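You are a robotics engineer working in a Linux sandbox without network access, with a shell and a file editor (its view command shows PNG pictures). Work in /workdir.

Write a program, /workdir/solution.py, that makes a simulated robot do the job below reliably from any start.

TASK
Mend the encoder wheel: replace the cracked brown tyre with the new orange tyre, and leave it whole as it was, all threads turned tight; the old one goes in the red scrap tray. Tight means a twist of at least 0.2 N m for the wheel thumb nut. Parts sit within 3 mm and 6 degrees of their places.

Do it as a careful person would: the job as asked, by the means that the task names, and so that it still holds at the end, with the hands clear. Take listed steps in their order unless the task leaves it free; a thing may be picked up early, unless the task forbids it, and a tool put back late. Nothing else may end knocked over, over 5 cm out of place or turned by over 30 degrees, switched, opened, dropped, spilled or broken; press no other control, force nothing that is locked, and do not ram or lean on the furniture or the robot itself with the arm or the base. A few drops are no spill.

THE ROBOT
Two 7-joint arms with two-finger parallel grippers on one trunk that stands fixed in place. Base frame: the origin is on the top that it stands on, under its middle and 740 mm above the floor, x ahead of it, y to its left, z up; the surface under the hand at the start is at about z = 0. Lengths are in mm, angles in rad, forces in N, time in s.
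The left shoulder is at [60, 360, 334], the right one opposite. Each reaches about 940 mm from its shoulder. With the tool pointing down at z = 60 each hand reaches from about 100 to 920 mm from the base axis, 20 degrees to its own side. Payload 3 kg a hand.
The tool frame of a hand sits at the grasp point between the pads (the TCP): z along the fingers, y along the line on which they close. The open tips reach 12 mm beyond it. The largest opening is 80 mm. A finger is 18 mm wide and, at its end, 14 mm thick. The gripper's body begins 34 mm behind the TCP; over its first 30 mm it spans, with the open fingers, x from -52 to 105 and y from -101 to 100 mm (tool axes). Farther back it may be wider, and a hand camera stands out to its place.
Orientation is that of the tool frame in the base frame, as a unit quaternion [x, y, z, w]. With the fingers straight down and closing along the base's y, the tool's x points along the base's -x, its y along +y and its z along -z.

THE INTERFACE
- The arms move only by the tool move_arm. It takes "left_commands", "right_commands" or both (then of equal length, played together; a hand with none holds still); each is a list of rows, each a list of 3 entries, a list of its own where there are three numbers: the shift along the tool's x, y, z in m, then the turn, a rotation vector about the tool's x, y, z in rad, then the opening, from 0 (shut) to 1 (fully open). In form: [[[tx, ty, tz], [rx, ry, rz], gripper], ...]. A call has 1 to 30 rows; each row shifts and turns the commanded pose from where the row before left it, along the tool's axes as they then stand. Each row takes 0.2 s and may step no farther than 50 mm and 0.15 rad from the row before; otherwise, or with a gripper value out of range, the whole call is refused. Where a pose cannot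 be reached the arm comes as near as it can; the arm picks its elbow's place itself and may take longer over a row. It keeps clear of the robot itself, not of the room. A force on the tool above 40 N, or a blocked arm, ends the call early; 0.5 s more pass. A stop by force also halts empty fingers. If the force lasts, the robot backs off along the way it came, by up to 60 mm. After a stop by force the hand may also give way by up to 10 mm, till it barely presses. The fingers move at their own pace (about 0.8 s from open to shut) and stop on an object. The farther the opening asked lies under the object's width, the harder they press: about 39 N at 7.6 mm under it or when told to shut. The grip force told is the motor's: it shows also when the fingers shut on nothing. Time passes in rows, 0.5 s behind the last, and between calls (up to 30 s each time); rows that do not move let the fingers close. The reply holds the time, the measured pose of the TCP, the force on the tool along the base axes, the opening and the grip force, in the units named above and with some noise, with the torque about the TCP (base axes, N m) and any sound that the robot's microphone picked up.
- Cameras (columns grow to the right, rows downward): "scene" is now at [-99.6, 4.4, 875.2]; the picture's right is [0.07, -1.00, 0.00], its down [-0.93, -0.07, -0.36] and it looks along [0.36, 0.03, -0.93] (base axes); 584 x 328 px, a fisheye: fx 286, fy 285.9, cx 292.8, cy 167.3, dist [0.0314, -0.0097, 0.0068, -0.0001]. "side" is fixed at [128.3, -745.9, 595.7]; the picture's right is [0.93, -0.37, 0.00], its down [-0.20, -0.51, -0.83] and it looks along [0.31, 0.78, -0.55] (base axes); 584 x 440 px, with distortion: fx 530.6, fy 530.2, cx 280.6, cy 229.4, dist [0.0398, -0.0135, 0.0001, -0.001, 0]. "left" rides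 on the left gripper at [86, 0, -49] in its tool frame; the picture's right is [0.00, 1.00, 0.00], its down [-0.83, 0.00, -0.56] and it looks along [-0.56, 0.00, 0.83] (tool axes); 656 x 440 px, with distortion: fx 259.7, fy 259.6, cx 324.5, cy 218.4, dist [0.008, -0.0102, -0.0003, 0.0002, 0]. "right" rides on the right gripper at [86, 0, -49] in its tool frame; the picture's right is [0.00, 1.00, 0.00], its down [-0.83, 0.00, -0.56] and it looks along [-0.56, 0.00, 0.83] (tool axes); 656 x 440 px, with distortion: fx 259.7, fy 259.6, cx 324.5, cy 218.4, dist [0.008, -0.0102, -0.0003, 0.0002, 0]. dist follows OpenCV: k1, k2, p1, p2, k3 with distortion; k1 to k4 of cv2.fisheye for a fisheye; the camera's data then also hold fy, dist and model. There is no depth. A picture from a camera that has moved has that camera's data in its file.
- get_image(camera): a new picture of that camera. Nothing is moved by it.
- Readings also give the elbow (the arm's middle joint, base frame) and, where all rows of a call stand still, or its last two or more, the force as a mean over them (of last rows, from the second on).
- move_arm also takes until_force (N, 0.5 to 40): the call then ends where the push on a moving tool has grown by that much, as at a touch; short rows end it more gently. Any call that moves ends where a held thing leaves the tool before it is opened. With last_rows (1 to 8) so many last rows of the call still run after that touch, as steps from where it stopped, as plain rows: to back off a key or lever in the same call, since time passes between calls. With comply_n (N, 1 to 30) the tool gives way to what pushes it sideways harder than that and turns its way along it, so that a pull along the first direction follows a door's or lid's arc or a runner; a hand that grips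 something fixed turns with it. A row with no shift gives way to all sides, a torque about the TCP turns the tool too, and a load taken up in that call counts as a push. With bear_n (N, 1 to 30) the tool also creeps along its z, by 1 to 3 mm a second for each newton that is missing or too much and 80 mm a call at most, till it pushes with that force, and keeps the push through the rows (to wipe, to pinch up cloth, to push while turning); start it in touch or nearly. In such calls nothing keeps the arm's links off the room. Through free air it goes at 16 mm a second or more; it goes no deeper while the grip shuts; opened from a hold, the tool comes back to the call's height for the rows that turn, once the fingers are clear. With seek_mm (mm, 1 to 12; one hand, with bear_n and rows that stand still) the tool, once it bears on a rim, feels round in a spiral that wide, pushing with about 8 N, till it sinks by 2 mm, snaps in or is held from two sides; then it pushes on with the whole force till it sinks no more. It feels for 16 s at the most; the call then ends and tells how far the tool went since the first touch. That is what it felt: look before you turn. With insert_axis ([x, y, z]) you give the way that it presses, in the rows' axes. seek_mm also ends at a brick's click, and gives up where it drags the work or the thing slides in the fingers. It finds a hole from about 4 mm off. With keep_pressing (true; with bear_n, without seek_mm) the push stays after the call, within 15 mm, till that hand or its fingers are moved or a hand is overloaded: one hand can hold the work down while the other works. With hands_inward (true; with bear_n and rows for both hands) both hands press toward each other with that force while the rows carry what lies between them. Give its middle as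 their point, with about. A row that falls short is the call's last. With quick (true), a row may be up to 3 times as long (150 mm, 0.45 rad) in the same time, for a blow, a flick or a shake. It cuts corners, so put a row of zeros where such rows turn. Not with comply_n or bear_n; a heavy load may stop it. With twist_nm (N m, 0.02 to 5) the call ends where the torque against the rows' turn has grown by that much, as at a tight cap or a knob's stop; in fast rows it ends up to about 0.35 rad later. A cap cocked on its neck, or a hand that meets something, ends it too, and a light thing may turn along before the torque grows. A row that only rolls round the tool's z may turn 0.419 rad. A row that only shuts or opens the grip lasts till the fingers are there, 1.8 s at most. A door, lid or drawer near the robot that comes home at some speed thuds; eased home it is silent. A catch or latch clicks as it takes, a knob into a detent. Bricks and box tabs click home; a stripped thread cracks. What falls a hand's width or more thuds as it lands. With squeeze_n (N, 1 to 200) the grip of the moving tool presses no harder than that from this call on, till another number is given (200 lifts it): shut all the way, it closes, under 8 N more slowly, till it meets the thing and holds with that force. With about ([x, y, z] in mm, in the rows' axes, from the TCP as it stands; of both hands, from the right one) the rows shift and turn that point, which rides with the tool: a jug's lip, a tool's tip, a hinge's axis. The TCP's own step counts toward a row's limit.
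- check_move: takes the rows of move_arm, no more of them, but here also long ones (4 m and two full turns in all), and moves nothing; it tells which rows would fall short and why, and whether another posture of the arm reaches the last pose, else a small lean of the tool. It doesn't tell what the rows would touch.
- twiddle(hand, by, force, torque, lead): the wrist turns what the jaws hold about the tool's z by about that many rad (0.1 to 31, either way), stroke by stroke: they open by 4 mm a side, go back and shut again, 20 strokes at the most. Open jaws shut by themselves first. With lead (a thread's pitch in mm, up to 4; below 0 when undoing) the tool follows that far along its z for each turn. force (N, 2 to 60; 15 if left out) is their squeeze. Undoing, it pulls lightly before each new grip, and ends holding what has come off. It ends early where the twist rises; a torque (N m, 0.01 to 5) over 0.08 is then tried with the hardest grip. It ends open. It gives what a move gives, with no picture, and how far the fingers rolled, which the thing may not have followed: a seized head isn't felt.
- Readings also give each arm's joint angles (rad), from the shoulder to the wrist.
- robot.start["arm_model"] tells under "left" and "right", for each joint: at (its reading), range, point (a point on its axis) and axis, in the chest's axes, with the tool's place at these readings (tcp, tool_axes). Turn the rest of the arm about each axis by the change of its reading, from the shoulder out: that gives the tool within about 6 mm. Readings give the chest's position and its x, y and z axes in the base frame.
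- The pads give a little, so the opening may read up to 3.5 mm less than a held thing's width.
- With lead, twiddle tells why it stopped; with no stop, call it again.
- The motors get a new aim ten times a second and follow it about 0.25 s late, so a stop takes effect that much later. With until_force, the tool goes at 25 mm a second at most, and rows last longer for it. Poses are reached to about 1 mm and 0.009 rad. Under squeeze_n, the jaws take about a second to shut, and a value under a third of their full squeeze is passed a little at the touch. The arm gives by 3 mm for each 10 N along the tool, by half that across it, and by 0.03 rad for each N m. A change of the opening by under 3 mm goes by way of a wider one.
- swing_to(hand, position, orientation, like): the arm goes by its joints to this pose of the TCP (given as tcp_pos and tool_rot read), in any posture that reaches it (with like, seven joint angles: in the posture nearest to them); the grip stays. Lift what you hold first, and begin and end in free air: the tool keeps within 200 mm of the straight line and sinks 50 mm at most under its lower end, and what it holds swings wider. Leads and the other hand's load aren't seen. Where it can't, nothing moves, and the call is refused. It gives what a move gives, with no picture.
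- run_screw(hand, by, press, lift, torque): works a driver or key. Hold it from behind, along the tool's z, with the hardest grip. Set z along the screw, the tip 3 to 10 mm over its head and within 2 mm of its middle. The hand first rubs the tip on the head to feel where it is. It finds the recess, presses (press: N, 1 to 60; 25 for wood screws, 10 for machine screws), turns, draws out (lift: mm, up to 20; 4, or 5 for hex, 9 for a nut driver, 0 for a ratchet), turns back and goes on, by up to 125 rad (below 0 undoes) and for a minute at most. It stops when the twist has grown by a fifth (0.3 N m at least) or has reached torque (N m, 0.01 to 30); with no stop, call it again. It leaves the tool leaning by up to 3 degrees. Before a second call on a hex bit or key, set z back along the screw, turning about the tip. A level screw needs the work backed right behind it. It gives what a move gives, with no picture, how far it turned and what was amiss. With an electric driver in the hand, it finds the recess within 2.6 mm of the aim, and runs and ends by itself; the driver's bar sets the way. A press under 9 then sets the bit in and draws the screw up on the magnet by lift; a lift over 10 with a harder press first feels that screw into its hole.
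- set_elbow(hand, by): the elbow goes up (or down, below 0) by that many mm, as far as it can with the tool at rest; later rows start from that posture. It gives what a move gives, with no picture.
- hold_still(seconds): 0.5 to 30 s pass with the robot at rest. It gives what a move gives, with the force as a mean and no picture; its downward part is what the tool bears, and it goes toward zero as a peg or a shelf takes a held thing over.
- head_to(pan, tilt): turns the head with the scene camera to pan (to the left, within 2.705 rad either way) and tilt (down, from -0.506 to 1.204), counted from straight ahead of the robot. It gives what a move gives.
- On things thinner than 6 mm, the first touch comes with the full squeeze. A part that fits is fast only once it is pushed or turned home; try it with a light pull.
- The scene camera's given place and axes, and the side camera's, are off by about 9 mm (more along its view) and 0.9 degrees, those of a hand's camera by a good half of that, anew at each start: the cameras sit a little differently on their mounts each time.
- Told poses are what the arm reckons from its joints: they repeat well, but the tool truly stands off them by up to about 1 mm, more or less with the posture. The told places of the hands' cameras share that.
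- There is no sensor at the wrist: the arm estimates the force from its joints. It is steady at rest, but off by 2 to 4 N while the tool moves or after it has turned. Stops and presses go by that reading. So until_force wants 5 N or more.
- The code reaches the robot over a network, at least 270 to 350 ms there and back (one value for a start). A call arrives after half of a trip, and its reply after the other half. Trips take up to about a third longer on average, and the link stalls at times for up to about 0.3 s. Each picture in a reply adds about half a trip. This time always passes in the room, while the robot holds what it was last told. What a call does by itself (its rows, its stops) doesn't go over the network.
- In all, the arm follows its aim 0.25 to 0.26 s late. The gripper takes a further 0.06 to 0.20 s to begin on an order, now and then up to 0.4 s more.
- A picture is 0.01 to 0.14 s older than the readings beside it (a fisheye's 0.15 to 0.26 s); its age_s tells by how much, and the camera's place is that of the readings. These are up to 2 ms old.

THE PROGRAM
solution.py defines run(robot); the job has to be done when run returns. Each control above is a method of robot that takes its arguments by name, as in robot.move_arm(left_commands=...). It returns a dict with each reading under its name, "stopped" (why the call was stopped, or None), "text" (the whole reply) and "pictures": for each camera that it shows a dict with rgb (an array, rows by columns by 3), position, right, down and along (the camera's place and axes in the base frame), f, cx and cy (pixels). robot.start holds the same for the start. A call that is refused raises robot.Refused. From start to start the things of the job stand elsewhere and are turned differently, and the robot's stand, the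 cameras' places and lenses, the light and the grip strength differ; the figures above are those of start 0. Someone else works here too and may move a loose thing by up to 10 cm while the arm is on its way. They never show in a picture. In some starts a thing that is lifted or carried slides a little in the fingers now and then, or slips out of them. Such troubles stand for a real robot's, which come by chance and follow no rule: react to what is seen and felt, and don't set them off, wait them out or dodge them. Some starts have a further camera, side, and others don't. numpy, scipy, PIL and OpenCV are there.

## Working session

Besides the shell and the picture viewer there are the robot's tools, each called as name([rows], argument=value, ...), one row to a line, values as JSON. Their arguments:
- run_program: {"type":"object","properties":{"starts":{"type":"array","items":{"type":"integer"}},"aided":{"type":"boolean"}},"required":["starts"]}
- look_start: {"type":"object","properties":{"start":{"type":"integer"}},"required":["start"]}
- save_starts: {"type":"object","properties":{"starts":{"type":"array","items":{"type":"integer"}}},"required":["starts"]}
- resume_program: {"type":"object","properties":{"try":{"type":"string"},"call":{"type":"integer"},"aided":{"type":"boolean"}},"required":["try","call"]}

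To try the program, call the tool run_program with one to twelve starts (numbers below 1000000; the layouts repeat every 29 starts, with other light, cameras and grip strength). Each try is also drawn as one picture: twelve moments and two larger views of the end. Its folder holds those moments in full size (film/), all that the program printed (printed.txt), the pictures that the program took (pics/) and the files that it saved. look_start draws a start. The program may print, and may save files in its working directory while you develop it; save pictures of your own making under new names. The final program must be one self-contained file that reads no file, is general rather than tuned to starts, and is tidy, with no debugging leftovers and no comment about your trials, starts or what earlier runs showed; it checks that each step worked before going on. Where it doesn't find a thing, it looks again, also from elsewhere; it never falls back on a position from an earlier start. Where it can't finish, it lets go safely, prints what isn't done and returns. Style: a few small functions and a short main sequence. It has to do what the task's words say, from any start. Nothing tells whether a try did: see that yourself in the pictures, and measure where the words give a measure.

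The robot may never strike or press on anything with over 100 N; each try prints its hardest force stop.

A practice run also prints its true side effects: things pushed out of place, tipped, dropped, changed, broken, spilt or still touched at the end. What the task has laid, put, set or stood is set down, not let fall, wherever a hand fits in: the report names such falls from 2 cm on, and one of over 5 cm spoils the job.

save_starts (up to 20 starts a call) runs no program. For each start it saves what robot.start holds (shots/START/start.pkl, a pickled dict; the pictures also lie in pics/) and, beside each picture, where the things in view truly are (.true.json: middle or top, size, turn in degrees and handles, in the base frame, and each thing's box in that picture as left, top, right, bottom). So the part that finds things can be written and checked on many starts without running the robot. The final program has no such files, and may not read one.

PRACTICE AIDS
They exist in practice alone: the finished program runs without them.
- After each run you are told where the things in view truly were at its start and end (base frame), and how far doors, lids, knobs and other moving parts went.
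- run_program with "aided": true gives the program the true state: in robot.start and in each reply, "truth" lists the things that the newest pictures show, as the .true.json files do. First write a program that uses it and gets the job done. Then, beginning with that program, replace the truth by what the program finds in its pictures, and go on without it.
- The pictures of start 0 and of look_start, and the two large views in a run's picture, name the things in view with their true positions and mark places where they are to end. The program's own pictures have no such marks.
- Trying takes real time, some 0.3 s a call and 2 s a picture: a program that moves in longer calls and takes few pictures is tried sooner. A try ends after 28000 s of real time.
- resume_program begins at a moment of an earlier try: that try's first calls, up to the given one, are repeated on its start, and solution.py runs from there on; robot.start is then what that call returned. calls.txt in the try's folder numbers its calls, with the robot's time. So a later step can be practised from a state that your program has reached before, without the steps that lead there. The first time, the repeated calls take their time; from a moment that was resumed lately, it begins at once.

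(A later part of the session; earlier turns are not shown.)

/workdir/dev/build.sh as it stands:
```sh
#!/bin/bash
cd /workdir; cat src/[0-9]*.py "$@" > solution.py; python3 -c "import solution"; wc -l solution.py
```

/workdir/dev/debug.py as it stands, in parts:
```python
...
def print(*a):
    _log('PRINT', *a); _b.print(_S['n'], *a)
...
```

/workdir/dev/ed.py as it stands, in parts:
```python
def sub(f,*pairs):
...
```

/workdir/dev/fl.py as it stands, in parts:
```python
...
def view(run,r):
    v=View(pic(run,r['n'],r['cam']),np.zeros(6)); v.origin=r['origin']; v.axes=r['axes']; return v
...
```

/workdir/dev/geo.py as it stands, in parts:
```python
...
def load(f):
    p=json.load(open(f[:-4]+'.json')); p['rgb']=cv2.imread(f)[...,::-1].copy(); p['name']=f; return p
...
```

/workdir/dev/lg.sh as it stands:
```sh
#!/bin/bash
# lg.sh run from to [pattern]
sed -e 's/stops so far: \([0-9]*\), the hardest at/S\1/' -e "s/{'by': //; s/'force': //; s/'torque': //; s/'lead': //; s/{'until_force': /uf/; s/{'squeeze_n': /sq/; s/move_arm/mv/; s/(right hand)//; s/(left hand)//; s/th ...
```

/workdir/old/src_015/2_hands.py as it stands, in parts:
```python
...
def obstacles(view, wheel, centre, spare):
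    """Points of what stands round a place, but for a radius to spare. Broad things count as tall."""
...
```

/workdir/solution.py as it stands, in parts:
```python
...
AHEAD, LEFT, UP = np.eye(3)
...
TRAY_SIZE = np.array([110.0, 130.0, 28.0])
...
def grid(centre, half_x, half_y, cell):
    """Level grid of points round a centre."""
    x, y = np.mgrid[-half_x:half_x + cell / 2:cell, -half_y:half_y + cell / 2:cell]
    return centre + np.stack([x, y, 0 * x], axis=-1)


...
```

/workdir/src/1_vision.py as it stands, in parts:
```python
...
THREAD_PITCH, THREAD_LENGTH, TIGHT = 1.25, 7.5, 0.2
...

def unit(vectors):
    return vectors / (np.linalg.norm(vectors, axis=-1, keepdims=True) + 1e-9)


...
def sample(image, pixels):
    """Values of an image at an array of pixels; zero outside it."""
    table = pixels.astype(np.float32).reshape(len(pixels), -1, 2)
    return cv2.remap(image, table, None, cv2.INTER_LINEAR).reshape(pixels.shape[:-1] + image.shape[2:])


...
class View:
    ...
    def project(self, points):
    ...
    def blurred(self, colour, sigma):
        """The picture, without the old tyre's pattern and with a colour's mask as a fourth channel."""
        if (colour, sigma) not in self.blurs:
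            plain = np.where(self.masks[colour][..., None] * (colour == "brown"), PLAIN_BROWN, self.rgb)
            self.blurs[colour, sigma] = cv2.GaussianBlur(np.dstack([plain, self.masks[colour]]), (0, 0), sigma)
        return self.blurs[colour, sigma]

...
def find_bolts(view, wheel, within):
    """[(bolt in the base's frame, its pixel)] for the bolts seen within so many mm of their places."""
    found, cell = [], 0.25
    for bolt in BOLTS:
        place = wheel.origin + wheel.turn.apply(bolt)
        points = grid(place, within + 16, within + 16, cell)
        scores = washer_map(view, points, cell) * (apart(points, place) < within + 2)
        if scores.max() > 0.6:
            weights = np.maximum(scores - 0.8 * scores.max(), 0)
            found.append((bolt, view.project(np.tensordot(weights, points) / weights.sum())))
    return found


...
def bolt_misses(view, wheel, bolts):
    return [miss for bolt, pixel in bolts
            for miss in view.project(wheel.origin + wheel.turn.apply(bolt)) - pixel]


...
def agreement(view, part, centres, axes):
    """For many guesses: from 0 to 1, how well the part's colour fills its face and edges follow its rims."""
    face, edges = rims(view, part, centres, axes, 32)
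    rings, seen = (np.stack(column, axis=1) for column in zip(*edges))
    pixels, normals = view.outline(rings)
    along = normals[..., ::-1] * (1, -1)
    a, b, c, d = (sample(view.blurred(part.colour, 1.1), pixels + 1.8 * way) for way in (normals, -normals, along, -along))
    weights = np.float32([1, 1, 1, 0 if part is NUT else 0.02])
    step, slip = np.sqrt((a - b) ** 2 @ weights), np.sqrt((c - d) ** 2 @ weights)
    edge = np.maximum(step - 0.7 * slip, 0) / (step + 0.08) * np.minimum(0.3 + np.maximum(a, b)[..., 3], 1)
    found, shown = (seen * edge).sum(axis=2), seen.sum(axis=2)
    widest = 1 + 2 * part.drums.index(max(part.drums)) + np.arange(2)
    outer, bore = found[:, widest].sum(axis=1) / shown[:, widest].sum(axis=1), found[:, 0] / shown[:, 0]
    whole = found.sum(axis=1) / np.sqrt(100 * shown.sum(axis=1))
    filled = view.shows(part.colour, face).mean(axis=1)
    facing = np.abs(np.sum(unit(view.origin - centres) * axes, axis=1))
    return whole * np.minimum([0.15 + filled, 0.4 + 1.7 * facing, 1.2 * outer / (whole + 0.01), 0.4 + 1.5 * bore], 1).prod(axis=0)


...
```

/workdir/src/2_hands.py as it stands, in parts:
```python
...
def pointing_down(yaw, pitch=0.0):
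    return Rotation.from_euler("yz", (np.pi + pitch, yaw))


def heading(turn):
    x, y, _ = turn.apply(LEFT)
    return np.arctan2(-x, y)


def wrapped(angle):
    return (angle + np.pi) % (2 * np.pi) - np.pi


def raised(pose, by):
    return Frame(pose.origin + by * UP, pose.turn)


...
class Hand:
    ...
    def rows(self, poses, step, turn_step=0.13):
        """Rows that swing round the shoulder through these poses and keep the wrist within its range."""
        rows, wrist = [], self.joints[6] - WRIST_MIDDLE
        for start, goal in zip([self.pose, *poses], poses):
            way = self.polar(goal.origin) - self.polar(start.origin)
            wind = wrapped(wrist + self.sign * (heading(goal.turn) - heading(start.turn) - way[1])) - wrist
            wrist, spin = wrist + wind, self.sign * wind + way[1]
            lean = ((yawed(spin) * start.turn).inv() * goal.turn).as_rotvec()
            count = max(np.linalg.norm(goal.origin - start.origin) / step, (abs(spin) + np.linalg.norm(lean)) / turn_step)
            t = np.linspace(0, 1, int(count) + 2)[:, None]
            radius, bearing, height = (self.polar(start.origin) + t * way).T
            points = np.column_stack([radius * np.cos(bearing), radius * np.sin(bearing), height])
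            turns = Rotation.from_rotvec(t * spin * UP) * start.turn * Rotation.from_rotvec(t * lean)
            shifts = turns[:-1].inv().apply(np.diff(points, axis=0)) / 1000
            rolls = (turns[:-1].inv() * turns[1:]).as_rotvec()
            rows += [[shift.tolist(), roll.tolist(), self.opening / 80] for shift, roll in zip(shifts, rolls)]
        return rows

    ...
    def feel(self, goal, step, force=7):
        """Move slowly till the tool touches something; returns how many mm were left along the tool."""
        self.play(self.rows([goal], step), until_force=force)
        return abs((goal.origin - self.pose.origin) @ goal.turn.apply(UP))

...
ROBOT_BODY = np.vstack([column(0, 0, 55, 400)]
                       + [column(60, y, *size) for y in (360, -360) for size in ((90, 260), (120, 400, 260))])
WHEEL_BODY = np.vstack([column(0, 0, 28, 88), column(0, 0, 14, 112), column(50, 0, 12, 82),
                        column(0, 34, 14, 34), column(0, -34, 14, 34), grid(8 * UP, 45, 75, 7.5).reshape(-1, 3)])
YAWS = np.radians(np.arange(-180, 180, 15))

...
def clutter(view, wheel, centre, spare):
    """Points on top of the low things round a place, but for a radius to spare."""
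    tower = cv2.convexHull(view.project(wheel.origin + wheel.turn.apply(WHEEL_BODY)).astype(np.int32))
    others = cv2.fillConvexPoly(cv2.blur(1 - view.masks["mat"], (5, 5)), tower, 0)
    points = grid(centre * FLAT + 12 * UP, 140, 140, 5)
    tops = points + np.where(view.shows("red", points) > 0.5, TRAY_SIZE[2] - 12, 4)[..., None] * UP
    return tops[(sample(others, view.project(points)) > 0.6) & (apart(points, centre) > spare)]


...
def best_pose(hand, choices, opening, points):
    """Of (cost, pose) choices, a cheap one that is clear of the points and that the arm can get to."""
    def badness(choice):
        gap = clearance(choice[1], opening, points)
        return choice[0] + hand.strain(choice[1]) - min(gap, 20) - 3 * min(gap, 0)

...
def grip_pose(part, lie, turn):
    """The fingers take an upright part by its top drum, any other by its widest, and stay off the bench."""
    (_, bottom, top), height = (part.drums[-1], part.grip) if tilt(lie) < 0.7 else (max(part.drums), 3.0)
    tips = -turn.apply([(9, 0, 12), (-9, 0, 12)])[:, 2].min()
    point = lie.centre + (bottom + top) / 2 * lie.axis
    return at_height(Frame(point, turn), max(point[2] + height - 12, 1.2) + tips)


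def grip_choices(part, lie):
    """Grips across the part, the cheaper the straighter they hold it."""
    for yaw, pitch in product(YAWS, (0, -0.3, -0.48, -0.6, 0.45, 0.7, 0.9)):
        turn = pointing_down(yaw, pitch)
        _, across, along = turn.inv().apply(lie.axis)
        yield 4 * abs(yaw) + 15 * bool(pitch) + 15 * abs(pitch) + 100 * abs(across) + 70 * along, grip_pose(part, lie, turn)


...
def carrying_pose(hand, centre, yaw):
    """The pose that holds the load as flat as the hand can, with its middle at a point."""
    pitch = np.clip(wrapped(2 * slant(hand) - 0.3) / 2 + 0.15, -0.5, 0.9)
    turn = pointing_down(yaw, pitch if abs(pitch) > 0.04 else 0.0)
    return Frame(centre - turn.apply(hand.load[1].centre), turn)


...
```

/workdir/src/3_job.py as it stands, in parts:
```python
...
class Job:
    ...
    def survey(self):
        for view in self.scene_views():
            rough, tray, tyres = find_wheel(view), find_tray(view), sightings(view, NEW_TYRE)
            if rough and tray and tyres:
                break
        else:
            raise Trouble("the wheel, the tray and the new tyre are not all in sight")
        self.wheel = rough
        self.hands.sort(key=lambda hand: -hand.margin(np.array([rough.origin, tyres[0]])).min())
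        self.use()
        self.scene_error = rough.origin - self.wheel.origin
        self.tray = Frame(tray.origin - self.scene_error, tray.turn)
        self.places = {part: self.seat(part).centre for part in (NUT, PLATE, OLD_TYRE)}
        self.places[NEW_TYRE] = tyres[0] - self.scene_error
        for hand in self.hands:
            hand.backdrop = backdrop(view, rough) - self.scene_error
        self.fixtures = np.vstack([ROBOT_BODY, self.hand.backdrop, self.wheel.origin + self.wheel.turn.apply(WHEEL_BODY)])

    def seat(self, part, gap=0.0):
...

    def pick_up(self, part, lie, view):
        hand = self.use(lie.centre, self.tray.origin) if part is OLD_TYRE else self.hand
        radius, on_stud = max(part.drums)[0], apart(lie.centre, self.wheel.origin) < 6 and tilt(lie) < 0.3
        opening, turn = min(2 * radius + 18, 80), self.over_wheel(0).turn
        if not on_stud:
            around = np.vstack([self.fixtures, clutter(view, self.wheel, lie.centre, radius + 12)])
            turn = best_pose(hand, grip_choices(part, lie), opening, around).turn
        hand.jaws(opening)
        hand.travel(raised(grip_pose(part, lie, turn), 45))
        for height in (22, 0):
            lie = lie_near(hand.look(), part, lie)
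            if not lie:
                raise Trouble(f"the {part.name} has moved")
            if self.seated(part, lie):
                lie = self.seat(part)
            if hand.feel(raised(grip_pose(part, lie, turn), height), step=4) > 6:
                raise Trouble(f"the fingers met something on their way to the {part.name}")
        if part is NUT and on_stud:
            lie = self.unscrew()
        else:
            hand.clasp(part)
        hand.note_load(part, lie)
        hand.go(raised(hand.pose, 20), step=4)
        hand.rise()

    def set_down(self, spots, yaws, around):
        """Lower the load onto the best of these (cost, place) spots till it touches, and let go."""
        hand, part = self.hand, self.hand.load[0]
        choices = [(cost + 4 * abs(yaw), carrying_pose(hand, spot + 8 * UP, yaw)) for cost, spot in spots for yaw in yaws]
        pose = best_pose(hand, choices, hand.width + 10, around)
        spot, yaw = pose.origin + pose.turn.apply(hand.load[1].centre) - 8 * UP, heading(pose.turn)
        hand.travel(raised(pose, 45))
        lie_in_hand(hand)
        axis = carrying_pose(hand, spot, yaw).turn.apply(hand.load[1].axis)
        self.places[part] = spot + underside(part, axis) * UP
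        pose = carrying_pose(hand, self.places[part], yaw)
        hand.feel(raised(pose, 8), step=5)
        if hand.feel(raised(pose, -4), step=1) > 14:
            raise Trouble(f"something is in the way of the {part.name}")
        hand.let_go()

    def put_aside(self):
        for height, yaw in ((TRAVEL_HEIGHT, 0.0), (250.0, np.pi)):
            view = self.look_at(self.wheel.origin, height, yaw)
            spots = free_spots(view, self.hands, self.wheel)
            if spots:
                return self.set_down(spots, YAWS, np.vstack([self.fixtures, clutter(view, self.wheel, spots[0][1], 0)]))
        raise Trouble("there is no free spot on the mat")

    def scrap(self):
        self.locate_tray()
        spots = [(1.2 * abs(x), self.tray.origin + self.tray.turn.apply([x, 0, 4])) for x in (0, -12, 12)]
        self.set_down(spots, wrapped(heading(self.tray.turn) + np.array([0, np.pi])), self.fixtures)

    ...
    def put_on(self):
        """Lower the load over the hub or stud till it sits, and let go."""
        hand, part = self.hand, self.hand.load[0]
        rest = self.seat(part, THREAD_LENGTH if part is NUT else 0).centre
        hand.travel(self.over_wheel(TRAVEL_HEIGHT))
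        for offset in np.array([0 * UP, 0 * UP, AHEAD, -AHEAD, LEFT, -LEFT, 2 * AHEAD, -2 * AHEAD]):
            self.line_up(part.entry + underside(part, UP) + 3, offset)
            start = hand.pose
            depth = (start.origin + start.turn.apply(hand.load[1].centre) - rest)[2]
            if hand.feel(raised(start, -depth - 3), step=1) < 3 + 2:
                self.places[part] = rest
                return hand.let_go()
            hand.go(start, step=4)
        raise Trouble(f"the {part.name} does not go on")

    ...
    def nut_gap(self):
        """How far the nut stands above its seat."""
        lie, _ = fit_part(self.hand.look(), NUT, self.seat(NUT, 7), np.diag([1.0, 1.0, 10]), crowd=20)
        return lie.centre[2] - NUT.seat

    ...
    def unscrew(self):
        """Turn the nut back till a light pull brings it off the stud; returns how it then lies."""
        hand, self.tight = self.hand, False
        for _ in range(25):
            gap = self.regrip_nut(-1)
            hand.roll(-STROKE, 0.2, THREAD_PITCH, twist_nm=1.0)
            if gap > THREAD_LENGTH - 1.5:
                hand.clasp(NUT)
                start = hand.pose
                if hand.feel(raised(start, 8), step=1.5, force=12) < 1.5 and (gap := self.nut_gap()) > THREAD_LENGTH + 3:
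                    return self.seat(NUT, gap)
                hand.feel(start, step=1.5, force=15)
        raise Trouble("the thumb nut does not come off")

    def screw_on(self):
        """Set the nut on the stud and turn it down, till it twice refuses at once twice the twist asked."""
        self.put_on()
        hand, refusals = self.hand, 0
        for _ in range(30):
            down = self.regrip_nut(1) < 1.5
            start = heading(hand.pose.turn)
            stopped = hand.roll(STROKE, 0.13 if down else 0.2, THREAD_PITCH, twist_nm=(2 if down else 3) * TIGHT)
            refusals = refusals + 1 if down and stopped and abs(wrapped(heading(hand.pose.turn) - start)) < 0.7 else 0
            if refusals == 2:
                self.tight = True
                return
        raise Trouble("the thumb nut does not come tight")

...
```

```bash
cd /workdir && W=260 dev/lg.sh 024_start8 318 335 | grep -v FIT; W=260 dev/lg.sh 024_start8 385 430 | grep -v FIT; ls runs/024_start8/pics | sed -n 1,200p | tr '\n' ' '
```

```text
318 501 mv r 1 sq200} [217.3, 108.8, 89.9] yaw 2.10 [-0. 0.] w 54.7 g 50.4 F [0.6, -0.9, 1.4] Tz -0.02 j [ 1.1 0.3 0.1 2.4 -0.1 0.4 -0.8]
319 503 mv r 6 [216.9, 108.7, 109.5] yaw 2.10 [-0. 0.] w 54.7 g 50.3 F [0.3, -2.7, -1.3] Tz -0.18 j [ 1.1 0.2 0.1 2.4 -0.1 0.5 -0.8]
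320 504 mv r 4 [216.9, 108.7, 150.5] yaw 2.10 [-0. 0.] w 54.7 g 49.8 F [-0.2, -1.8, -0.3] Tz -0.24 j [ 1.1 0.1 0.1 2.4 -0. 0.6 -0.8]
320 504 >>> free_hands
320 504 >>> put_aside
320 504 >>> look_at
321 504 POSE vantage right [221.06 100.83 150. ] yaw -0.00 [ 0. 0. -1.] clear 26 strain 0 cpu 0.1
323 509 mv r 17 [221.6, 100.9, 149.8] yaw 0.01 [0.01 0. ] w 54.7 g 49.6 F [-0.3, -1, 2.2] Tz -0.15 j [ 1.2 0.1 -0. 2.4 -0. 0.6 1.2]
324 509 >>> set_down
325 509 POSE set_down right [222.13 -32.88 12.44] yaw 2.09 [-0.23 0.4 -0.89] clear 18 strain 0 cpu 0.1
327 515 mv r 20 [220.6, -33.4, 150.3] yaw 2.08 [-0.23 0.4 ] w 54.7 g 50.0 F [-0.5, -0.9, 0.6] Tz -0.11 j [ 2. -0.4 -1. 2.9 0.6 0.2 -1.6]
328 517 mv r 4 [222.4, -32.5, 57.4] yaw 2.10 [-0.23 0.4 ] w 54.7 g 49.7 F [-0.1, -0.9, 1.9] Tz -0.2 j [ 1.9 0.3 -0.8 2.7 1.7 0.6 -2.6]
330 520 mv r 8 uf7} [221.5, -31.6, 24.5] yaw 2.09 [-0.24 0.41] w 54.7 g 49.5 F [2, 0.3, -0.2] Tz 0.17 j [ 1.9 0.4 -0.7 2.7 1.9 0.7 -2.7] stopped in row 8 : touch
331 522 mv r 18 uf7} [221.4, -31.8, 24] yaw 2.09 [-0.24 0.41] w 54.7 g 49.8 F [0.1, -0.5, -0.2] Tz -0.02 j [ 1.9 0.4 -0.7 2.7 1.9 0.7 -2.7] stopped in row 4 : touch
331 522 PRINT Trouble: something is in the way of the new tyre
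331 522 >>> free_hands
331 522 >>> put_aside
331 522 >>> look_at
332 525 mv r 11 [221.3, -31.2, 150.3] yaw 2.09 [-0.24 0.41] w 54.7 g 49.9 F [-0.6, -0.5, -0.1] Tz -0.05 j [ 1.8 -0.3 -0.8 2.9 0.9 0.3 -1.9]
333 525 POSE vantage right [221.06 100.83 150. ] yaw -0.00 [ 0. 0. -1.] clear 26 strain 0 cpu 0.1
335 530 mv r 20 [220.2, 101.1, 150.1] yaw 0.01 [ 0. -0.] w 54.7 g 50.2 F [-1.2, -1.6, 1.2] Tz 0.07 j [ 1.1 0.1 0.1 2.4 -0. 0.6 1.3]
385 616 POSE vantage right [221.06 100.83 150. ] yaw -0.00 [ 0. 0. -1.] clear 26 strain 0 cpu 0.1
387 621 mv r 20 [220.7, 100.5, 150.1] yaw 0.00 [-0. 0.] w 54.7 g 49.4 F [-1.8, 0.5, 3.4] Tz 0.12 j [ 0.9 0.1 0.3 2.4 -0.1 0.6 1.3]
388 621 >>> set_down
389 621 POSE set_down right [220.44 -30.54 10.19] yaw 2.09 [-0.24 0.42 -0.88] clear 16 strain 0 cpu 0.1
391 627 mv r 20 [220.2, -30.9, 151.6] yaw 2.09 [-0.23 0.41] w 54.7 g 49.3 F [1, 2.6, 0.8] Tz 0.26 j [ 1.5 -0.2 -0.4 2.9 1.1 0.4 -2. ]
392 629 mv r 4 [220.6, -29.5, 55] yaw 2.10 [-0.24 0.42] w 54.7 g 50.0 F [0.1, 1.1, 3] Tz 0.04 j [ 1.5 0.2 -0.4 2.7 1.7 0.5 -2.6]
394 632 mv r 8 uf7} [219.8, -30.7, 22.8] yaw 2.09 [-0.24 0.41] w 54.7 g 49.4 F [2.5, 0, -2.3] Tz 0.24 j [ 1.5 0.3 -0.4 2.7 1.8 0.5 -2.7] stopped in row 8 : touch
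395 634 mv r 16 uf7} [220.3, -31.1, 22.1] yaw 2.10 [-0.24 0.41] w 54.7 g 49.1 F [-1.1, -0.4, 2.3] Tz -0.05 j [ 1.5 0.3 -0.4 2.7 1.8 0.5 -2.7] stopped in row 4 : touch
396 634 mv r 1 [220.5, -30.1, 23.1] yaw 2.10 [-0.24 0.41] w 54.7 g 49.2 F [-0.7, -1.1, 0.8] Tz -0.11 j [ 1.5 0.3 -0.4 2.7 1.8 0.5 -2.7]
397 636 mv r 1 sq200} [220.5, -30.2, 23] yaw 2.09 [-0.24 0.41] w 64.6 g 0.0 F [-0.9, -1.4, 1] Tz -0.13 j [ 1.5 0.3 -0.4 2.7 1.8 0.5 -2.7]
398 638 mv r 4 [220, -30.7, 58.7] yaw 2.09 [-0.24 0.41] w 64.6 g 0.0 F [-1, 0.1, -1.6] Tz -0.18 j [ 1.5 0.2 -0.4 2.7 1.7 0.5 -2.6]
399 639 mv r 4 [219.9, -31.5, 149.6] yaw 2.10 [-0.24 0.41] w 64.6 g 0.0 F [-2.5, 0.6, -1.3] Tz -0.24 j [ 1.4 -0.2 -0.4 2.9 1.1 0.4 -2. ]
399 639 >>> find new tyre
399 639 >>> look_at
400 639 POSE vantage right [221.06 -31.17 150. ] yaw -0.38 [ 0. -0. -1.] clear 46 strain 0 cpu 0.1
402 646 mv r 23 [221.7, -30.3, 149.5] yaw -0.39 [-0. 0.] w 64.6 g 0.0 F [-4.9, -1.8, 0.7] Tz -0.1 j [ 0.2 -0.3 1. 2.8 0.5 0.5 1.2]
403 646 FOUND new tyre [220. -29. 12.] tilt 0 TRUE ([220, -30, 8], 0)
403 646 >>> pick_up new tyre
404 646 POSE pick_up right [219.54 -28.7 17.05] yaw -0.26 [ 0. -0. -1.] clear -3 strain 0 cpu 0.1
405 648 mv r 1 sq200} [221.5, -30.3, 149.4] yaw -0.38 [-0. 0.] w 72.5 g 0.1 F [-4.3, -1.5, 0.3] Tz -0.09 j [ 0.2 -0.3 1. 2.8 0.5 0.5 1.2]
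407 649 mv r 1 [219.9, -28.6, 150.4] yaw -0.26 [0.01 0. ] w 72.5 g 0.0 F [-4.4, -1.1, 1.8] Tz -0.06 j [ 0.2 -0.3 1. 2.8 0.5 0.5 1.1]
408 651 mv r 3 [218.4, -29.1, 62.2] yaw -0.26 [-0. -0.] w 72.5 g 0.1 F [-3, 1.3, 1.6] Tz 0.07 j [ 0.2 0.2 0.7 2.8 -0.7 0.3 1.9]
410 654 mv r 7 uf7} [220.3, -29.1, 40.5] yaw -0.26 [ 0. -0.] w 72.5 g 0.0 F [1.5, -1.7, 3.1] Tz -0.05 j [ 0.5 0.3 0.4 2.7 -0.8 0.2 2. ] stopped in row 7 : touch
412 656 mv r 7 uf7} [220.4, -29.1, 40.4] yaw -0.26 [ 0. -0.] w 72.5 g 0.0 F [-1, -1.2, 2.5] Tz -0.02 j [ 0.5 0.3 0.4 2.7 -0.7 0.2 1.9] stopped in row 2 : touch
412 656 PRINT Trouble: the fingers met something on their way to the new tyre
412 656 >>> free_hands
413 657 mv r 4 [219.8, -30.2, 149.6] yaw -0.26 [0. 0.] w 72.5 g 0.0 F [-1.3, -2.1, -3.2] Tz -0.09 j [ 0.3 -0.2 0.9 2.8 0.4 0.5 1.1]
413 657 >>> find new tyre
413 657 >>> look_at
414 657 POSE vantage right [219.54 -28.7 150. ] yaw 0.73 [ 0. 0. -1.] clear 44 strain 0 cpu 0.1
416 660 mv r 8 [219.6, -27.8, 149.7] yaw 0.74 [-0. -0.] w 72.5 g 0.2 F [-0.2, -0.1, -2.2] Tz -0.05 j [ 0.5 -0.2 0.7 2.8 0.3 0.5 0.2]
417 660 FOUND new tyre [220. -31. 12.] tilt 0 TRUE ([220, -30, 8], 0)
417 660 >>> pick_up new tyre
418 660 POSE pick_up right [219.74 -30.53 17.03] yaw 2.36 [-0. 0. -1.] clear 2 strain 0 cpu 0.1
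419 663 mv r 1 sq200} [219.6, -27.8, 149.8] yaw 0.74 [-0. -0.] w 72.5 g 0.1 F [-0.8, -0.4, -1.8] Tz -0.01 j [ 0.5 -0.2 0.7 2.8 0.3 0.5 0.2]
421 666 mv r 13 [219.5, -31.3, 149.8] yaw 2.36 [-0. -0.] w 72.5 g 0.1 F [0.1, 0.7, -2.7] Tz 0.0 j [ 0.7 -0.2 0.4 2.8 0.2 0.5 -1.4]
422 668 mv r 3 [220.6, -29.7, 62.4] yaw 2.36 [-0. -0.] w 72.5 g 0.0 F [-0.4, -1, -1.9] Tz 0.11 j [ 0.7 0.2 0.3 2.8 -0.3 0.2 -1. ]
424 671 mv r 7 uf7} [220.9, -30.3, 36.1] yaw 2.36 [0. 0.] w 72.5 g 0.1 F [1.3, 2.4, -0.9] Tz -0.1 j [ 0.8 0.3 0.2 2.8 -0.5 0.1 -0.9]
426 674 mv r 6 uf7} [221, -30, 14.7] yaw 2.36 [0. 0.] w 72.5 g 0.1 F [-0.6, 0.2, 1.1] Tz 0.09 j [ 0.9 0.4 0.1 2.7 -0.5 0. -0.8]
427 676 mv r 1 sq200} [221.4, -29.5, 14.7] yaw 2.36 [-0. 0.] w 54.7 g 49.5 F [0.6, 0.4, 0.5] Tz 0.03 j [ 0.9 0.4 0.1 2.7 -0.5 0.1 -0.8]
428 678 mv r 6 [221.1, -30.1, 34.4] yaw 2.36 [-0. 0.] w 54.7 g 50.1 F [-0.3, 0.4, -2.3] Tz 0.03 j [ 0.8 0.3 0.2 2.8 -0.5 0.1 -0.9]
429 681 mv r 10 [220.6, -29.1, 150.4] yaw 2.36 [-0. 0.] w 54.7 g 50.3 F [1, -1, -1.3] Tz 0.07 j [ 0.6 -0.2 0.5 2.8 0.2 0.5 -1.4]
429 681 >>> put_on
000_left.json 000_left.png 000_right.json 000_right.png 000_scene.json 000_scene.png 000_side.json 000_side.png 018_scene.json 018_scene.png 027_right.json 027_right.png 030_right.json 030_right.png 032_right.json 032_right.png 035_right.json 035_right.png 037_right.json 037_right.png 039_right.json 039_right.png 045_right.json 045_right.png 050_right.json 050_right.png 052_right.json 052_right.png 057_right.json 057_right.png 065_right.json 065_right.png 073_right.json 073_right.png 081_right.json 081_right.png 089_right.json 089_right.png 096_right.json 096_right.png 104_right.json 104_right.png 111_right.json 111_right.png 118_right.json 118_right.png 128_right.json 128_right.png 139_right.json 139_right.png 146_right.json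 146_right.png 157_right.json 157_right.png 163_right.json 163_right.png 165_right.json 165_right.png 169_right.json 169_right.png 180_right.json 180_right.png 186_right.json 186_right.png 193_right.json 193_right.png 198_right.json 198_right.png 210_right.json 210_right.png 215_right.json 215_right.png 217_right.json 217_right.png 219_right.json 219_right.png 225_right.json 225_right.png 237_right.json 237_right.png 241_right.json 241_right.png 245_right.json 245_right.png 248_right.json 248_right.png 261_right.json 261_right.png 266_right.json 266_right.png 270_right.json 270_right.png 275_right.json 275_right.png 279_right.json 279_right.png 294_right.json 294_right.png 325_right.json 325_right.png 327_right.json 327_right.png 335_right.json 335_right.png 348_right.json 348_right.png 354_right.json 354_right.png 357_right.json 357_right.png 365_right.json 365_right.png 370_right.json 370_right.png 378_right.json 378_right.png 383_right.json 383_right.png 390_right.json 390_right.png 398_right.json 398_right.png 406_right.json 406_right.png 412_right.json 412_right.png 419_right.json 419_right.png 424_right.json 424_right.png 433_right.json 433_right.png 438_right.json 438_right.png 448_right.json 448_right.png 454_right.json 454_right.png 457_right.json 457_right.png 463_right.json 463_right.png 469_right.json 469_right.png 471_right.json 471_right.png 478_right.json 478_right.png 481_right.json 481_right.png 490_right.json 490_right.png 495_right.json 495_right.png 501_right.json 501_right.png 503_right.json 503_right.png 511_right.json 511_right.png 513_right.json 513_right.png 515_right.json 515_right.png 517_right.json 517_right.png 525_right.json 525_right.png 529_right.json 529_right.png 535_right.json 535_right.png 541_right.json 541_right.png 543_right.json 543_right.png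 555_right.json 555_right.png 561_right.json 561_right.png 564_right.json 564_right.png 571_right.json 571_right.png 573_right.json 573_right.png 575_right.json 575_right.png 582_right.json 582_right.png 588_right.json 588_right.png 595_right.json 595_right.png 601_right.json 601_right.png 607_right.json 607_right.png 614_right.json 614_right.png 
```

```bash
cd /workdir && ls runs/024_start8 runs/024_start8/film; python3 - <<'E'
from PIL import Image
ims=[Image.open(f'runs/024_start8/pics/{n}.png').convert('RGB') for n in ('018_scene','354_right','357_right','457_right')]
W=Image.new('RGB',(1312,880))
for i,m in enumerate(ims): W.paste(m,((i%2)*656,(i//2)*440))
W.save('dev/a.png')
E
grep -n " pic " runs/024_start8/log.txt | sed -n 40,70p | tr '\n' ';'
```

```text
runs/024_start8:
calls.txt
film
film.png
fits.pkl
log.txt
pics
printed.txt
solution.py

runs/024_start8/film:
00_0s.png
01_37s.png
02_86s.png
03_123s.png
04_179s.png
05_254s.png
06_359s.png
07_496s.png
08_690s.png
09_811s.png
10_952s.png
11_1062s.png
455:225 399 pic right;471:229 403 pic right;487:233 410 pic right;504:238 414 pic right;523:242 421 pic right;541:256 435 pic right;576:286 451 pic right;580:288 453 pic right;592:296 467 pic right;608:308 488 pic right;631:314 494 pic right;635:316 496 pic right;647:324 509 pic right;652:329 517 pic right;664:336 530 pic right;669:341 538 pic right;681:348 551 pic right;688:355 561 pic right;701:363 579 pic right;706:368 586 pic right;718:375 600 pic right;723:380 607 pic right;736:388 621 pic right;741:393 629 pic right;754:403 646 pic right;765:409 651 pic right;769:411 654 pic right;780:417 660 pic right;791:423 668 pic right;795:425 671 pic right;805:432 686 pic right;
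```

View /workdir/dev/a.png

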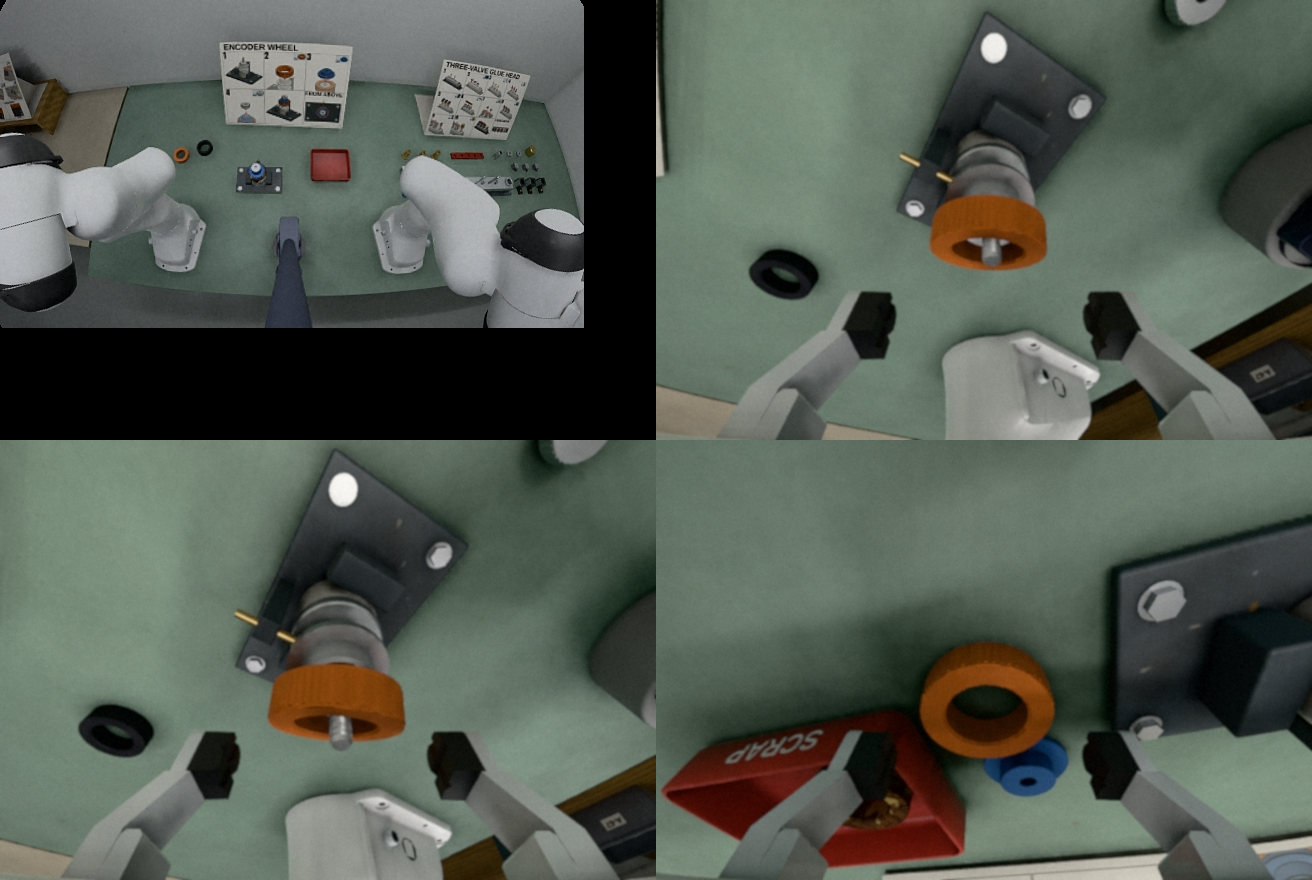

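```bash
cd /workdir && W=230 dev/lg.sh 024_start18 0 900 'FOUND|DROP|PRINT|TRAY|POSE (set|pick)' | head -50; echo; W=200 dev/lg.sh 024_start15 225 300 'FOUND|DROP|PRINT|POSE (set|pick)|touch' | head -40; echo;  W=200 dev/lg.sh 024_start19 310 470 'FOUND|DROP|PRINT|POSE (set|pick)' | head -50
```

```text
14 24 TRAY (array([ 290., -170., 0.]), np.float64(-0.0)) []
34 59 FOUND thumb nut [218. 50. 106.] tilt 0 TRUE ([220, 50, 105], 0)
115 222 POSE set_down right [267.79 188.34 13.73] yaw -0.26 [ 0. -0. -1.] clear 14 strain 0 cpu 0.0
118 227 PRINT DROP thumb nut [267. 189. 58.]
119 229 PRINT Trouble: the thumb nut slipped out of the fingers
129 242 FOUND thumb nut [237. 211. 15.] tilt 180 TRUE ([237, 214, 8], 180)
133 249 FOUND side plate [219. 50. 92.] tilt 0 TRUE ([220, 50, 91], 0)
144 263 POSE set_down right [319.56 158.52 18. ] yaw 0.26 [ 0. 0. -1.] clear 12 strain 0 cpu 0.0
146 267 PRINT DROP side plate [298. 138. 150.]
147 268 PRINT Trouble: the side plate slipped out of the fingers
156 279 FOUND side plate [388. 182. 8.] tilt 0 TRUE ([388, 182, 7], 0)
160 286 FOUND old tyre [219. 51. 76.] tilt 0 TRUE ([220, 50, 76], 0)
198 350 TRAY (array([ 268., -185., 0.]), np.float64(-0.0)) [([270, -185, 14], -90.0)]
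199 350 POSE set_down left [ 268. -185.65 18. ] yaw -0.00 [ 0. 0. -1.] clear 55 strain 0 cpu 0.0
211 366 FOUND old tyre [ 267. -185. 15.] tilt 0 TRUE ([269, -185, 12], 0)
213 366 TRAY (array([ 268., -185., 0.]), np.float64(-0.0)) [([270, -185, 14], -90.0)]
232 406 FOUND new tyre [116. 124. 11.] tilt 0 TRUE ([115, 123, 8], 0)
233 406 POSE pick_up right [115.64 123.99 16.96] yaw -0.00 [ 0. 0. -1.] clear 12 strain 0 cpu 0.1
257 449 FOUND new tyre [219. 50. 77.] tilt 0 TRUE ([220, 50, 76], 0)
263 458 FOUND side plate [388. 182. 7.] tilt 0 TRUE ([388, 182, 7], 0)
264 458 POSE pick_up right [387.65 182.16 17.78] yaw -0.00 [ 0. 0. -1.] clear 0 strain 0 cpu 0.1
277 481 PRINT DROP side plate [387. 183. 230.]
278 483 PRINT Trouble: the side plate slipped out of the fingers
285 492 FOUND side plate [387. 182. 7.] tilt 0 TRUE ([388, 182, 7], 0)
286 492 POSE pick_up right [386.7 181.64 17.24] yaw -0.00 [ 0. 0. -1.] clear 15 strain 0 cpu 0.1
317 546 FOUND side plate [219. 49. 92.] tilt 0 TRUE ([220, 50, 91], 0)
321 554 FOUND thumb nut [233. 214. 13.] tilt 180 TRUE ([237, 214, 8], 180)
322 554 POSE pick_up right [233.34 214.46 13.2 ] yaw 0.79 [ 0. 0. -1.] clear 31 strain 0 cpu 0.1
338 581 PRINT DROP thumb nut [ 335. -128. 478.]
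339 583 PRINT Trouble: the thumb nut slipped out of the fingers
349 598 FOUND thumb nut [232. -56. 14.] tilt 180 TRUE ([231, -53, 8], 180)
350 598 POSE pick_up right [231.59 -55.74 14.96] yaw 1.57 [ 0. 0. -1.] clear 15 strain 0 cpu 0.1
386 676 POSE set_down left [171.74 -82.67 14.89] yaw -1.31 [ 0. -0. -1.] clear 17 strain 0 cpu 0.1
400 701 FOUND thumb nut [172. -83. 10.] tilt 0 TRUE ([172, -82, 8], 0)
401 701 POSE pick_up left [171.59 -82.79 16.66] yaw -1.31 [ 0. -0. -1.] clear 17 strain 0 cpu 0.1
529 964 FOUND thumb nut [220. 49. 107.] tilt 0 TRUE ([220, 50, 105], 0)
545 1007 FOUND old tyre [ 262. -185. 15.] tilt 0 TRUE ([265, -185, 12], 0)
547 1007 TRAY (array([ 262.22, -185.99, 0. ]), np.float64(0.0554987748356732)) [([264, -185, 14], -86.0)]
548 1012 PRINT The wheel has its new tyre, the nut is tight, and the old tyre is in the tray.

225 405 PRINT Trouble: the side plate slipped out of the fingers
234 416 FOUND side plate [321. -26. 15.] tilt 20 TRUE ([322, -25, 14], 19)
235 416 POSE pick_up right [321.77 -26.38 24.82] yaw 2.09 [-0. 0. -1.] clear 3 strain 0 cpu 0.1
244 432 PRINT Trouble: the fingers did not close round the side plate
250 440 FOUND side plate [325. -23. 14.] tilt 19 TRUE ([325, -23, 14], 18)
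251 440 POSE pick_up right [325.19 -23.74 24.48] yaw 2.09 [-0. 0. -1.] clear 2 strain 0 cpu 0.1
260 458 PRINT Trouble: the fingers did not close round the side plate
266 467 FOUND side plate [327. -21. 14.] tilt 16 TRUE ([327, -21, 14], 18)
267 467 POSE pick_up right [327.48 -21.17 24.66] yaw 2.09 [-0. 0. -1.] clear 1 strain 0 cpu 0.1
279 492 PRINT Trouble: the side plate slipped out of the fingers
285 498 FOUND side plate [323. -16. 15.] tilt 20 TRUE ([324, -15, 15], 20)
286 498 POSE pick_up right [323.81 -15.99 28.24] yaw -0.79 [-0.31 0.31 -0.9 ] clear 3 strain 0 cpu 0.1

314 522 FOUND side plate [315. -49. 7.] tilt 180 TRUE ([315, -49, 7], 180)
315 522 POSE pick_up right [314.69 -48.7 15.12] yaw 1.83 [-0. 0. -1.] clear 15 strain 0 cpu 0.1
326 542 PRINT Trouble: the side plate slipped out of the fingers
332 549 FOUND side plate [338. -58. 7.] tilt 180 TRUE ([338, -58, 7], 180)
333 549 POSE pick_up right [337.51 -57.7 14.55] yaw 1.83 [-0. 0. -1.] clear 20 strain 0 cpu 0.1
372 643 PRINT Trouble: the side plate slipped out of the fingers
393 684 FOUND side plate [378. 197. 8.] tilt 180 TRUE ([378, 196, 7], 180)
394 684 POSE pick_up right [377.82 196.52 15.55] yaw 0.52 [ 0. 0. -1.] clear -4 strain 0 cpu 0.1
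403 700 PRINT Trouble: the fingers met something on their way to the side plate
410 707 FOUND side plate [378. 196. 8.] tilt 180 TRUE ([378, 196, 7], 180)
411 707 POSE pick_up right [377.91 196.15 18.47] yaw 0.79 [ 0.33 0.33 -0.89] clear 2 strain 0 cpu 0.1
420 723 PRINT Trouble: the fingers met something on their way to the side plate
427 733 FOUND side plate [378. 196. 7.] tilt 180 TRUE ([378, 196, 7], 180)
428 733 POSE pick_up right [378.13 196.29 14.83] yaw 0.52 [ 0. 0. -1.] clear -2 strain 0 cpu 0.1
437 751 PRINT Trouble: the fingers met something on their way to the side plate
444 758 FOUND side plate [378. 196. 7.] tilt 180 TRUE ([378, 196, 7], 180)
445 758 POSE pick_up right [377.96 196.4 15.2 ] yaw 0.52 [ 0. 0. -1.] clear -4 strain 0 cpu 0.1
454 774 PRINT Trouble: the fingers met something on their way to the side plate
461 780 FOUND side plate [378. 196. 8.] tilt 180 TRUE ([378, 196, 7], 180)
462 780 POSE pick_up right [377.51 195.87 18.69] yaw 0.79 [ 0.33 0.33 -0.89] clear 2 strain 0 cpu 0.1
```

```bash
cd /workdir && cat dev/ed.py && python3 - <<'E'
import sys; sys.path.insert(0,'dev')
from ed import sub
sub('src/2_hands.py', '''YAWS = np.radians''', '''TRAY_RIM = np.array([point for point in grid(TRAY_SIZE[2] * UP, *TRAY_SIZE[:2] / 2, 10).reshape(-1, 3)
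                     if np.any(np.abs(point[:2]) > TRAY_SIZE[:2] / 2 - 1)])
YAWS = np.radians''')
sub('src/2_hands.py', '''- min(gap, 20) - 3 * min(gap, 0)''', '''- min(gap, 20) - 3 * min(gap, 4)''')
sub('src/2_hands.py', '''def grip_choices(part, lie):
    """Grips across the part, the cheaper the straighter they hold it."""
    for yaw, pitch in product(YAWS, (0, -0.3, -0.48, -0.6, 0.45, 0.7, 0.9)):
        turn = pointing_down(yaw, pitch)
        _, across, along = turn.inv().apply(lie.axis)
        yield 4 * abs(yaw) + 15 * bool(pitch) + 15 * abs(pitch) + 100 * abs(across) + 70 * along, grip_pose(part, lie, turn)
''', '''def grip_choices(part, lie, yaw):
    """(cost, pose) of grips across the part, the cheaper the straighter they hold it."""
    for extra, pitch in product(YAWS, (0, -0.3, -0.48, -0.6, 0.45, 0.7, 0.9)):
        turn = pointing_down(yaw + extra, pitch)
        _, across, along = turn.inv().apply(lie.axis)
        effort = 4 * abs(extra) + 15 * bool(pitch) + 15 * abs(pitch)
        yield effort + 100 * abs(across) + 70 * along, grip_pose(part, lie, turn)
''')
sub('src/3_job.py', '''            around = np.vstack([self.fixtures, clutter(view, self.wheel, lie.centre, radius + 12)])
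            turn = best_pose(hand, grip_choices(part, lie), opening, around).turn
''', '''            choices = grip_choices(part, lie, heading(hand.pose.turn))
            turn = best_pose(hand, choices, opening, self.obstacles(view, lie.centre, radius + 12)).turn
''')
sub('src/3_job.py', '''    def pick_up(self, part, lie, view):
''', '''    def obstacles(self, view, place, spare=0.0):
        rim = self.tray.origin + self.tray.turn.apply(TRAY_RIM)
        return np.vstack([self.fixtures, rim, clutter(view, self.wheel, place, spare)])

    def pick_up(self, part, lie, view):
''')
sub('src/3_job.py', '''            if spots:
                return self.set_down(spots, YAWS, np.vstack([self.fixtures, clutter(view, self.wheel, spots[0][1], 0)]))
''', '''            if spots:
                untried = spots[self.troubles // 2 % len(spots):]
                return self.set_down(untried, YAWS, self.obstacles(view, untried[0][1]))
''')
E
dev/build.sh dev/debug.py; python3 -c "
import solution as s; print(s.TRAY_RIM.shape, s.TRAY_RIM.min(0), s.TRAY_RIM.max(0))"; awk 'length>120{print FILENAME": "FNR": "length}' src/*.py; python3 -m pyflakes solution.py 2>&1 | head
```

```text
def sub(f,*pairs):
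    s=open(f).read()
    for a,b in zip(pairs[::2],pairs[1::2]):
        if isinstance(a,tuple):
            i=s.index(a[0]); j=s.index(a[1],i) if a[1] else len(s); s=s[:i]+b+s[j:]
        else:
            assert a in s,a; s=s.replace(a,b)
    open(f,'w').write(s)
1146 solution.py
(48, 3) [-55. -65.  28.] [55. 65. 28.]
src/1_vision.py: 318: 123
src/1_vision.py: 328: 130
src/2_hands.py: 88: 122
src/3_job.py: 85: 122
src/3_job.py: 204: 122
src/3_job.py: 284: 121
python3.13: No module named pyflakes
```

```bash
cd /workdir && python3 - <<'E'
import sys; sys.path.insert(0,'dev')
from ed import sub
sub('src/1_vision.py', '''    along = normals[..., ::-1] * (1, -1)
    a, b, c, d = (sample(view.blurred(part.colour, 1.1), pixels + 1.8 * way) for way in (normals, -normals, along, -along))
''', '''    image, along = view.blurred(part.colour, 1.1), normals[..., ::-1] * (1, -1)
    a, b, c, d = (sample(image, pixels + 1.8 * way) for way in (normals, -normals, along, -along))
''', '''    return whole * np.minimum([0.15 + filled, 0.4 + 1.7 * facing, 1.2 * outer / (whole + 0.01), 0.4 + 1.5 * bore], 1).prod(axis=0)
''', '''    doubts = [0.15 + filled, 0.4 + 1.7 * facing, 1.2 * outer / (whole + 0.01), 0.4 + 1.5 * bore]
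    return whole * np.minimum(doubts, 1).prod(axis=0)
''')
sub('src/2_hands.py', '''            count = max(np.linalg.norm(goal.origin - start.origin) / step, (abs(spin) + np.linalg.norm(lean)) / turn_step)
            t = np.linspace(0, 1, int(count) + 2)[:, None]
''', '''            length, angle = np.linalg.norm(goal.origin - start.origin), abs(spin) + np.linalg.norm(lean)
            t = np.linspace(0, 1, int(max(length / step, angle / turn_step)) + 2)[:, None]
''')
sub('src/3_job.py', '''        self.fixtures = np.vstack([ROBOT_BODY, self.hand.backdrop, self.wheel.origin + self.wheel.turn.apply(WHEEL_BODY)])
''', '''        self.fixtures = np.vstack([ROBOT_BODY, self.hand.backdrop, placed(self.wheel, WHEEL_BODY)])
''', '''        choices = [(cost + 4 * abs(yaw), carrying_pose(hand, spot + 8 * UP, yaw)) for cost, spot in spots for yaw in yaws]
''', '''        choices = [(cost + 4 * abs(yaw), carrying_pose(hand, spot + 8 * UP, yaw))
                   for (cost, spot), yaw in product(spots, yaws)]
''', '''            refusals = refusals + 1 if down and stopped and abs(wrapped(heading(hand.pose.turn) - start)) < 0.7 else 0
''', '''            turned = abs(wrapped(heading(hand.pose.turn) - start))
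            refusals = refusals + 1 if down and stopped and turned < 0.7 else 0
''', '''        rim = self.tray.origin + self.tray.turn.apply(TRAY_RIM)
        return np.vstack([self.fixtures, rim, clutter(view, self.wheel, place, spare)])
''', '''        return np.vstack([self.fixtures, placed(self.tray, TRAY_RIM), clutter(view, self.wheel, place, spare)])
''', '''spot, yaw = pose.origin + pose.turn.apply(hand.load[1].centre) - 8 * UP''', '''spot, yaw = placed(pose, hand.load[1].centre) - 8 * UP''',
'''self.tray.origin + self.tray.turn.apply([x, 0, 4])''', '''placed(self.tray, [x, 0, 4])''',
'''(start.origin + start.turn.apply(hand.load[1].centre) - rest)[2]''', '''(placed(start, hand.load[1].centre) - rest)[2]''',
'''                if hand.feel(raised(start, 8), step=1.5, force=12) < 1.5 and (gap := self.nut_gap()) > THREAD_LENGTH + 3:
''', '''                lifted = hand.feel(raised(start, 8), step=1.5, force=12) < 1.5
                if lifted and (gap := self.nut_gap()) > THREAD_LENGTH + 3:
''')
sub('src/1_vision.py', '''def unit(vectors):''', '''def placed(frame, points):
    """Points given in a frame, in base axes."""
    return frame.origin + frame.turn.apply(points)


def unit(vectors):''', '''place = wheel.origin + wheel.turn.apply(bolt)''', '''place = placed(wheel, bolt)''',
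'''    return [miss for bolt, pixel in bolts
            for miss in view.project(wheel.origin + wheel.turn.apply(bolt)) - pixel]''', '''    return [miss for bolt, pixel in bolts for miss in view.project(placed(wheel, bolt)) - pixel]''')
sub('src/2_hands.py', '''view.project(wheel.origin + wheel.turn.apply(WHEEL_BODY))''', '''view.project(placed(wheel, WHEEL_BODY))''')
E
dev/build.sh dev/debug.py; awk 'length>120{print FILENAME": "FNR": "length}' src/*.py; grep -n "origin + .*turn.apply" src/*.py; python3 -c "print([ (n, n%29) for n in range(100,130)])"
```

```text
1153 solution.py
src/1_vision.py:45:    return frame.origin + frame.turn.apply(points)
src/3_job.py:12:    guess = Lie(origin + turn.apply(known.centre * (1, 0, 1)), turn.apply(unit(known.axis * (1, 0, 1))))
[(100, 13), (101, 14), (102, 15), (103, 16), (104, 17), (105, 18), (106, 19), (107, 20), (108, 21), (109, 22), (110, 23), (111, 24), (112, 25), (113, 26), (114, 27), (115, 28), (116, 0), (117, 1), (118, 2), (119, 3), (120, 4), (121, 5), (122, 6), (123, 7), (124, 8), (125, 9), (126, 10), (127, 11), (128, 12), (129, 13)]
```

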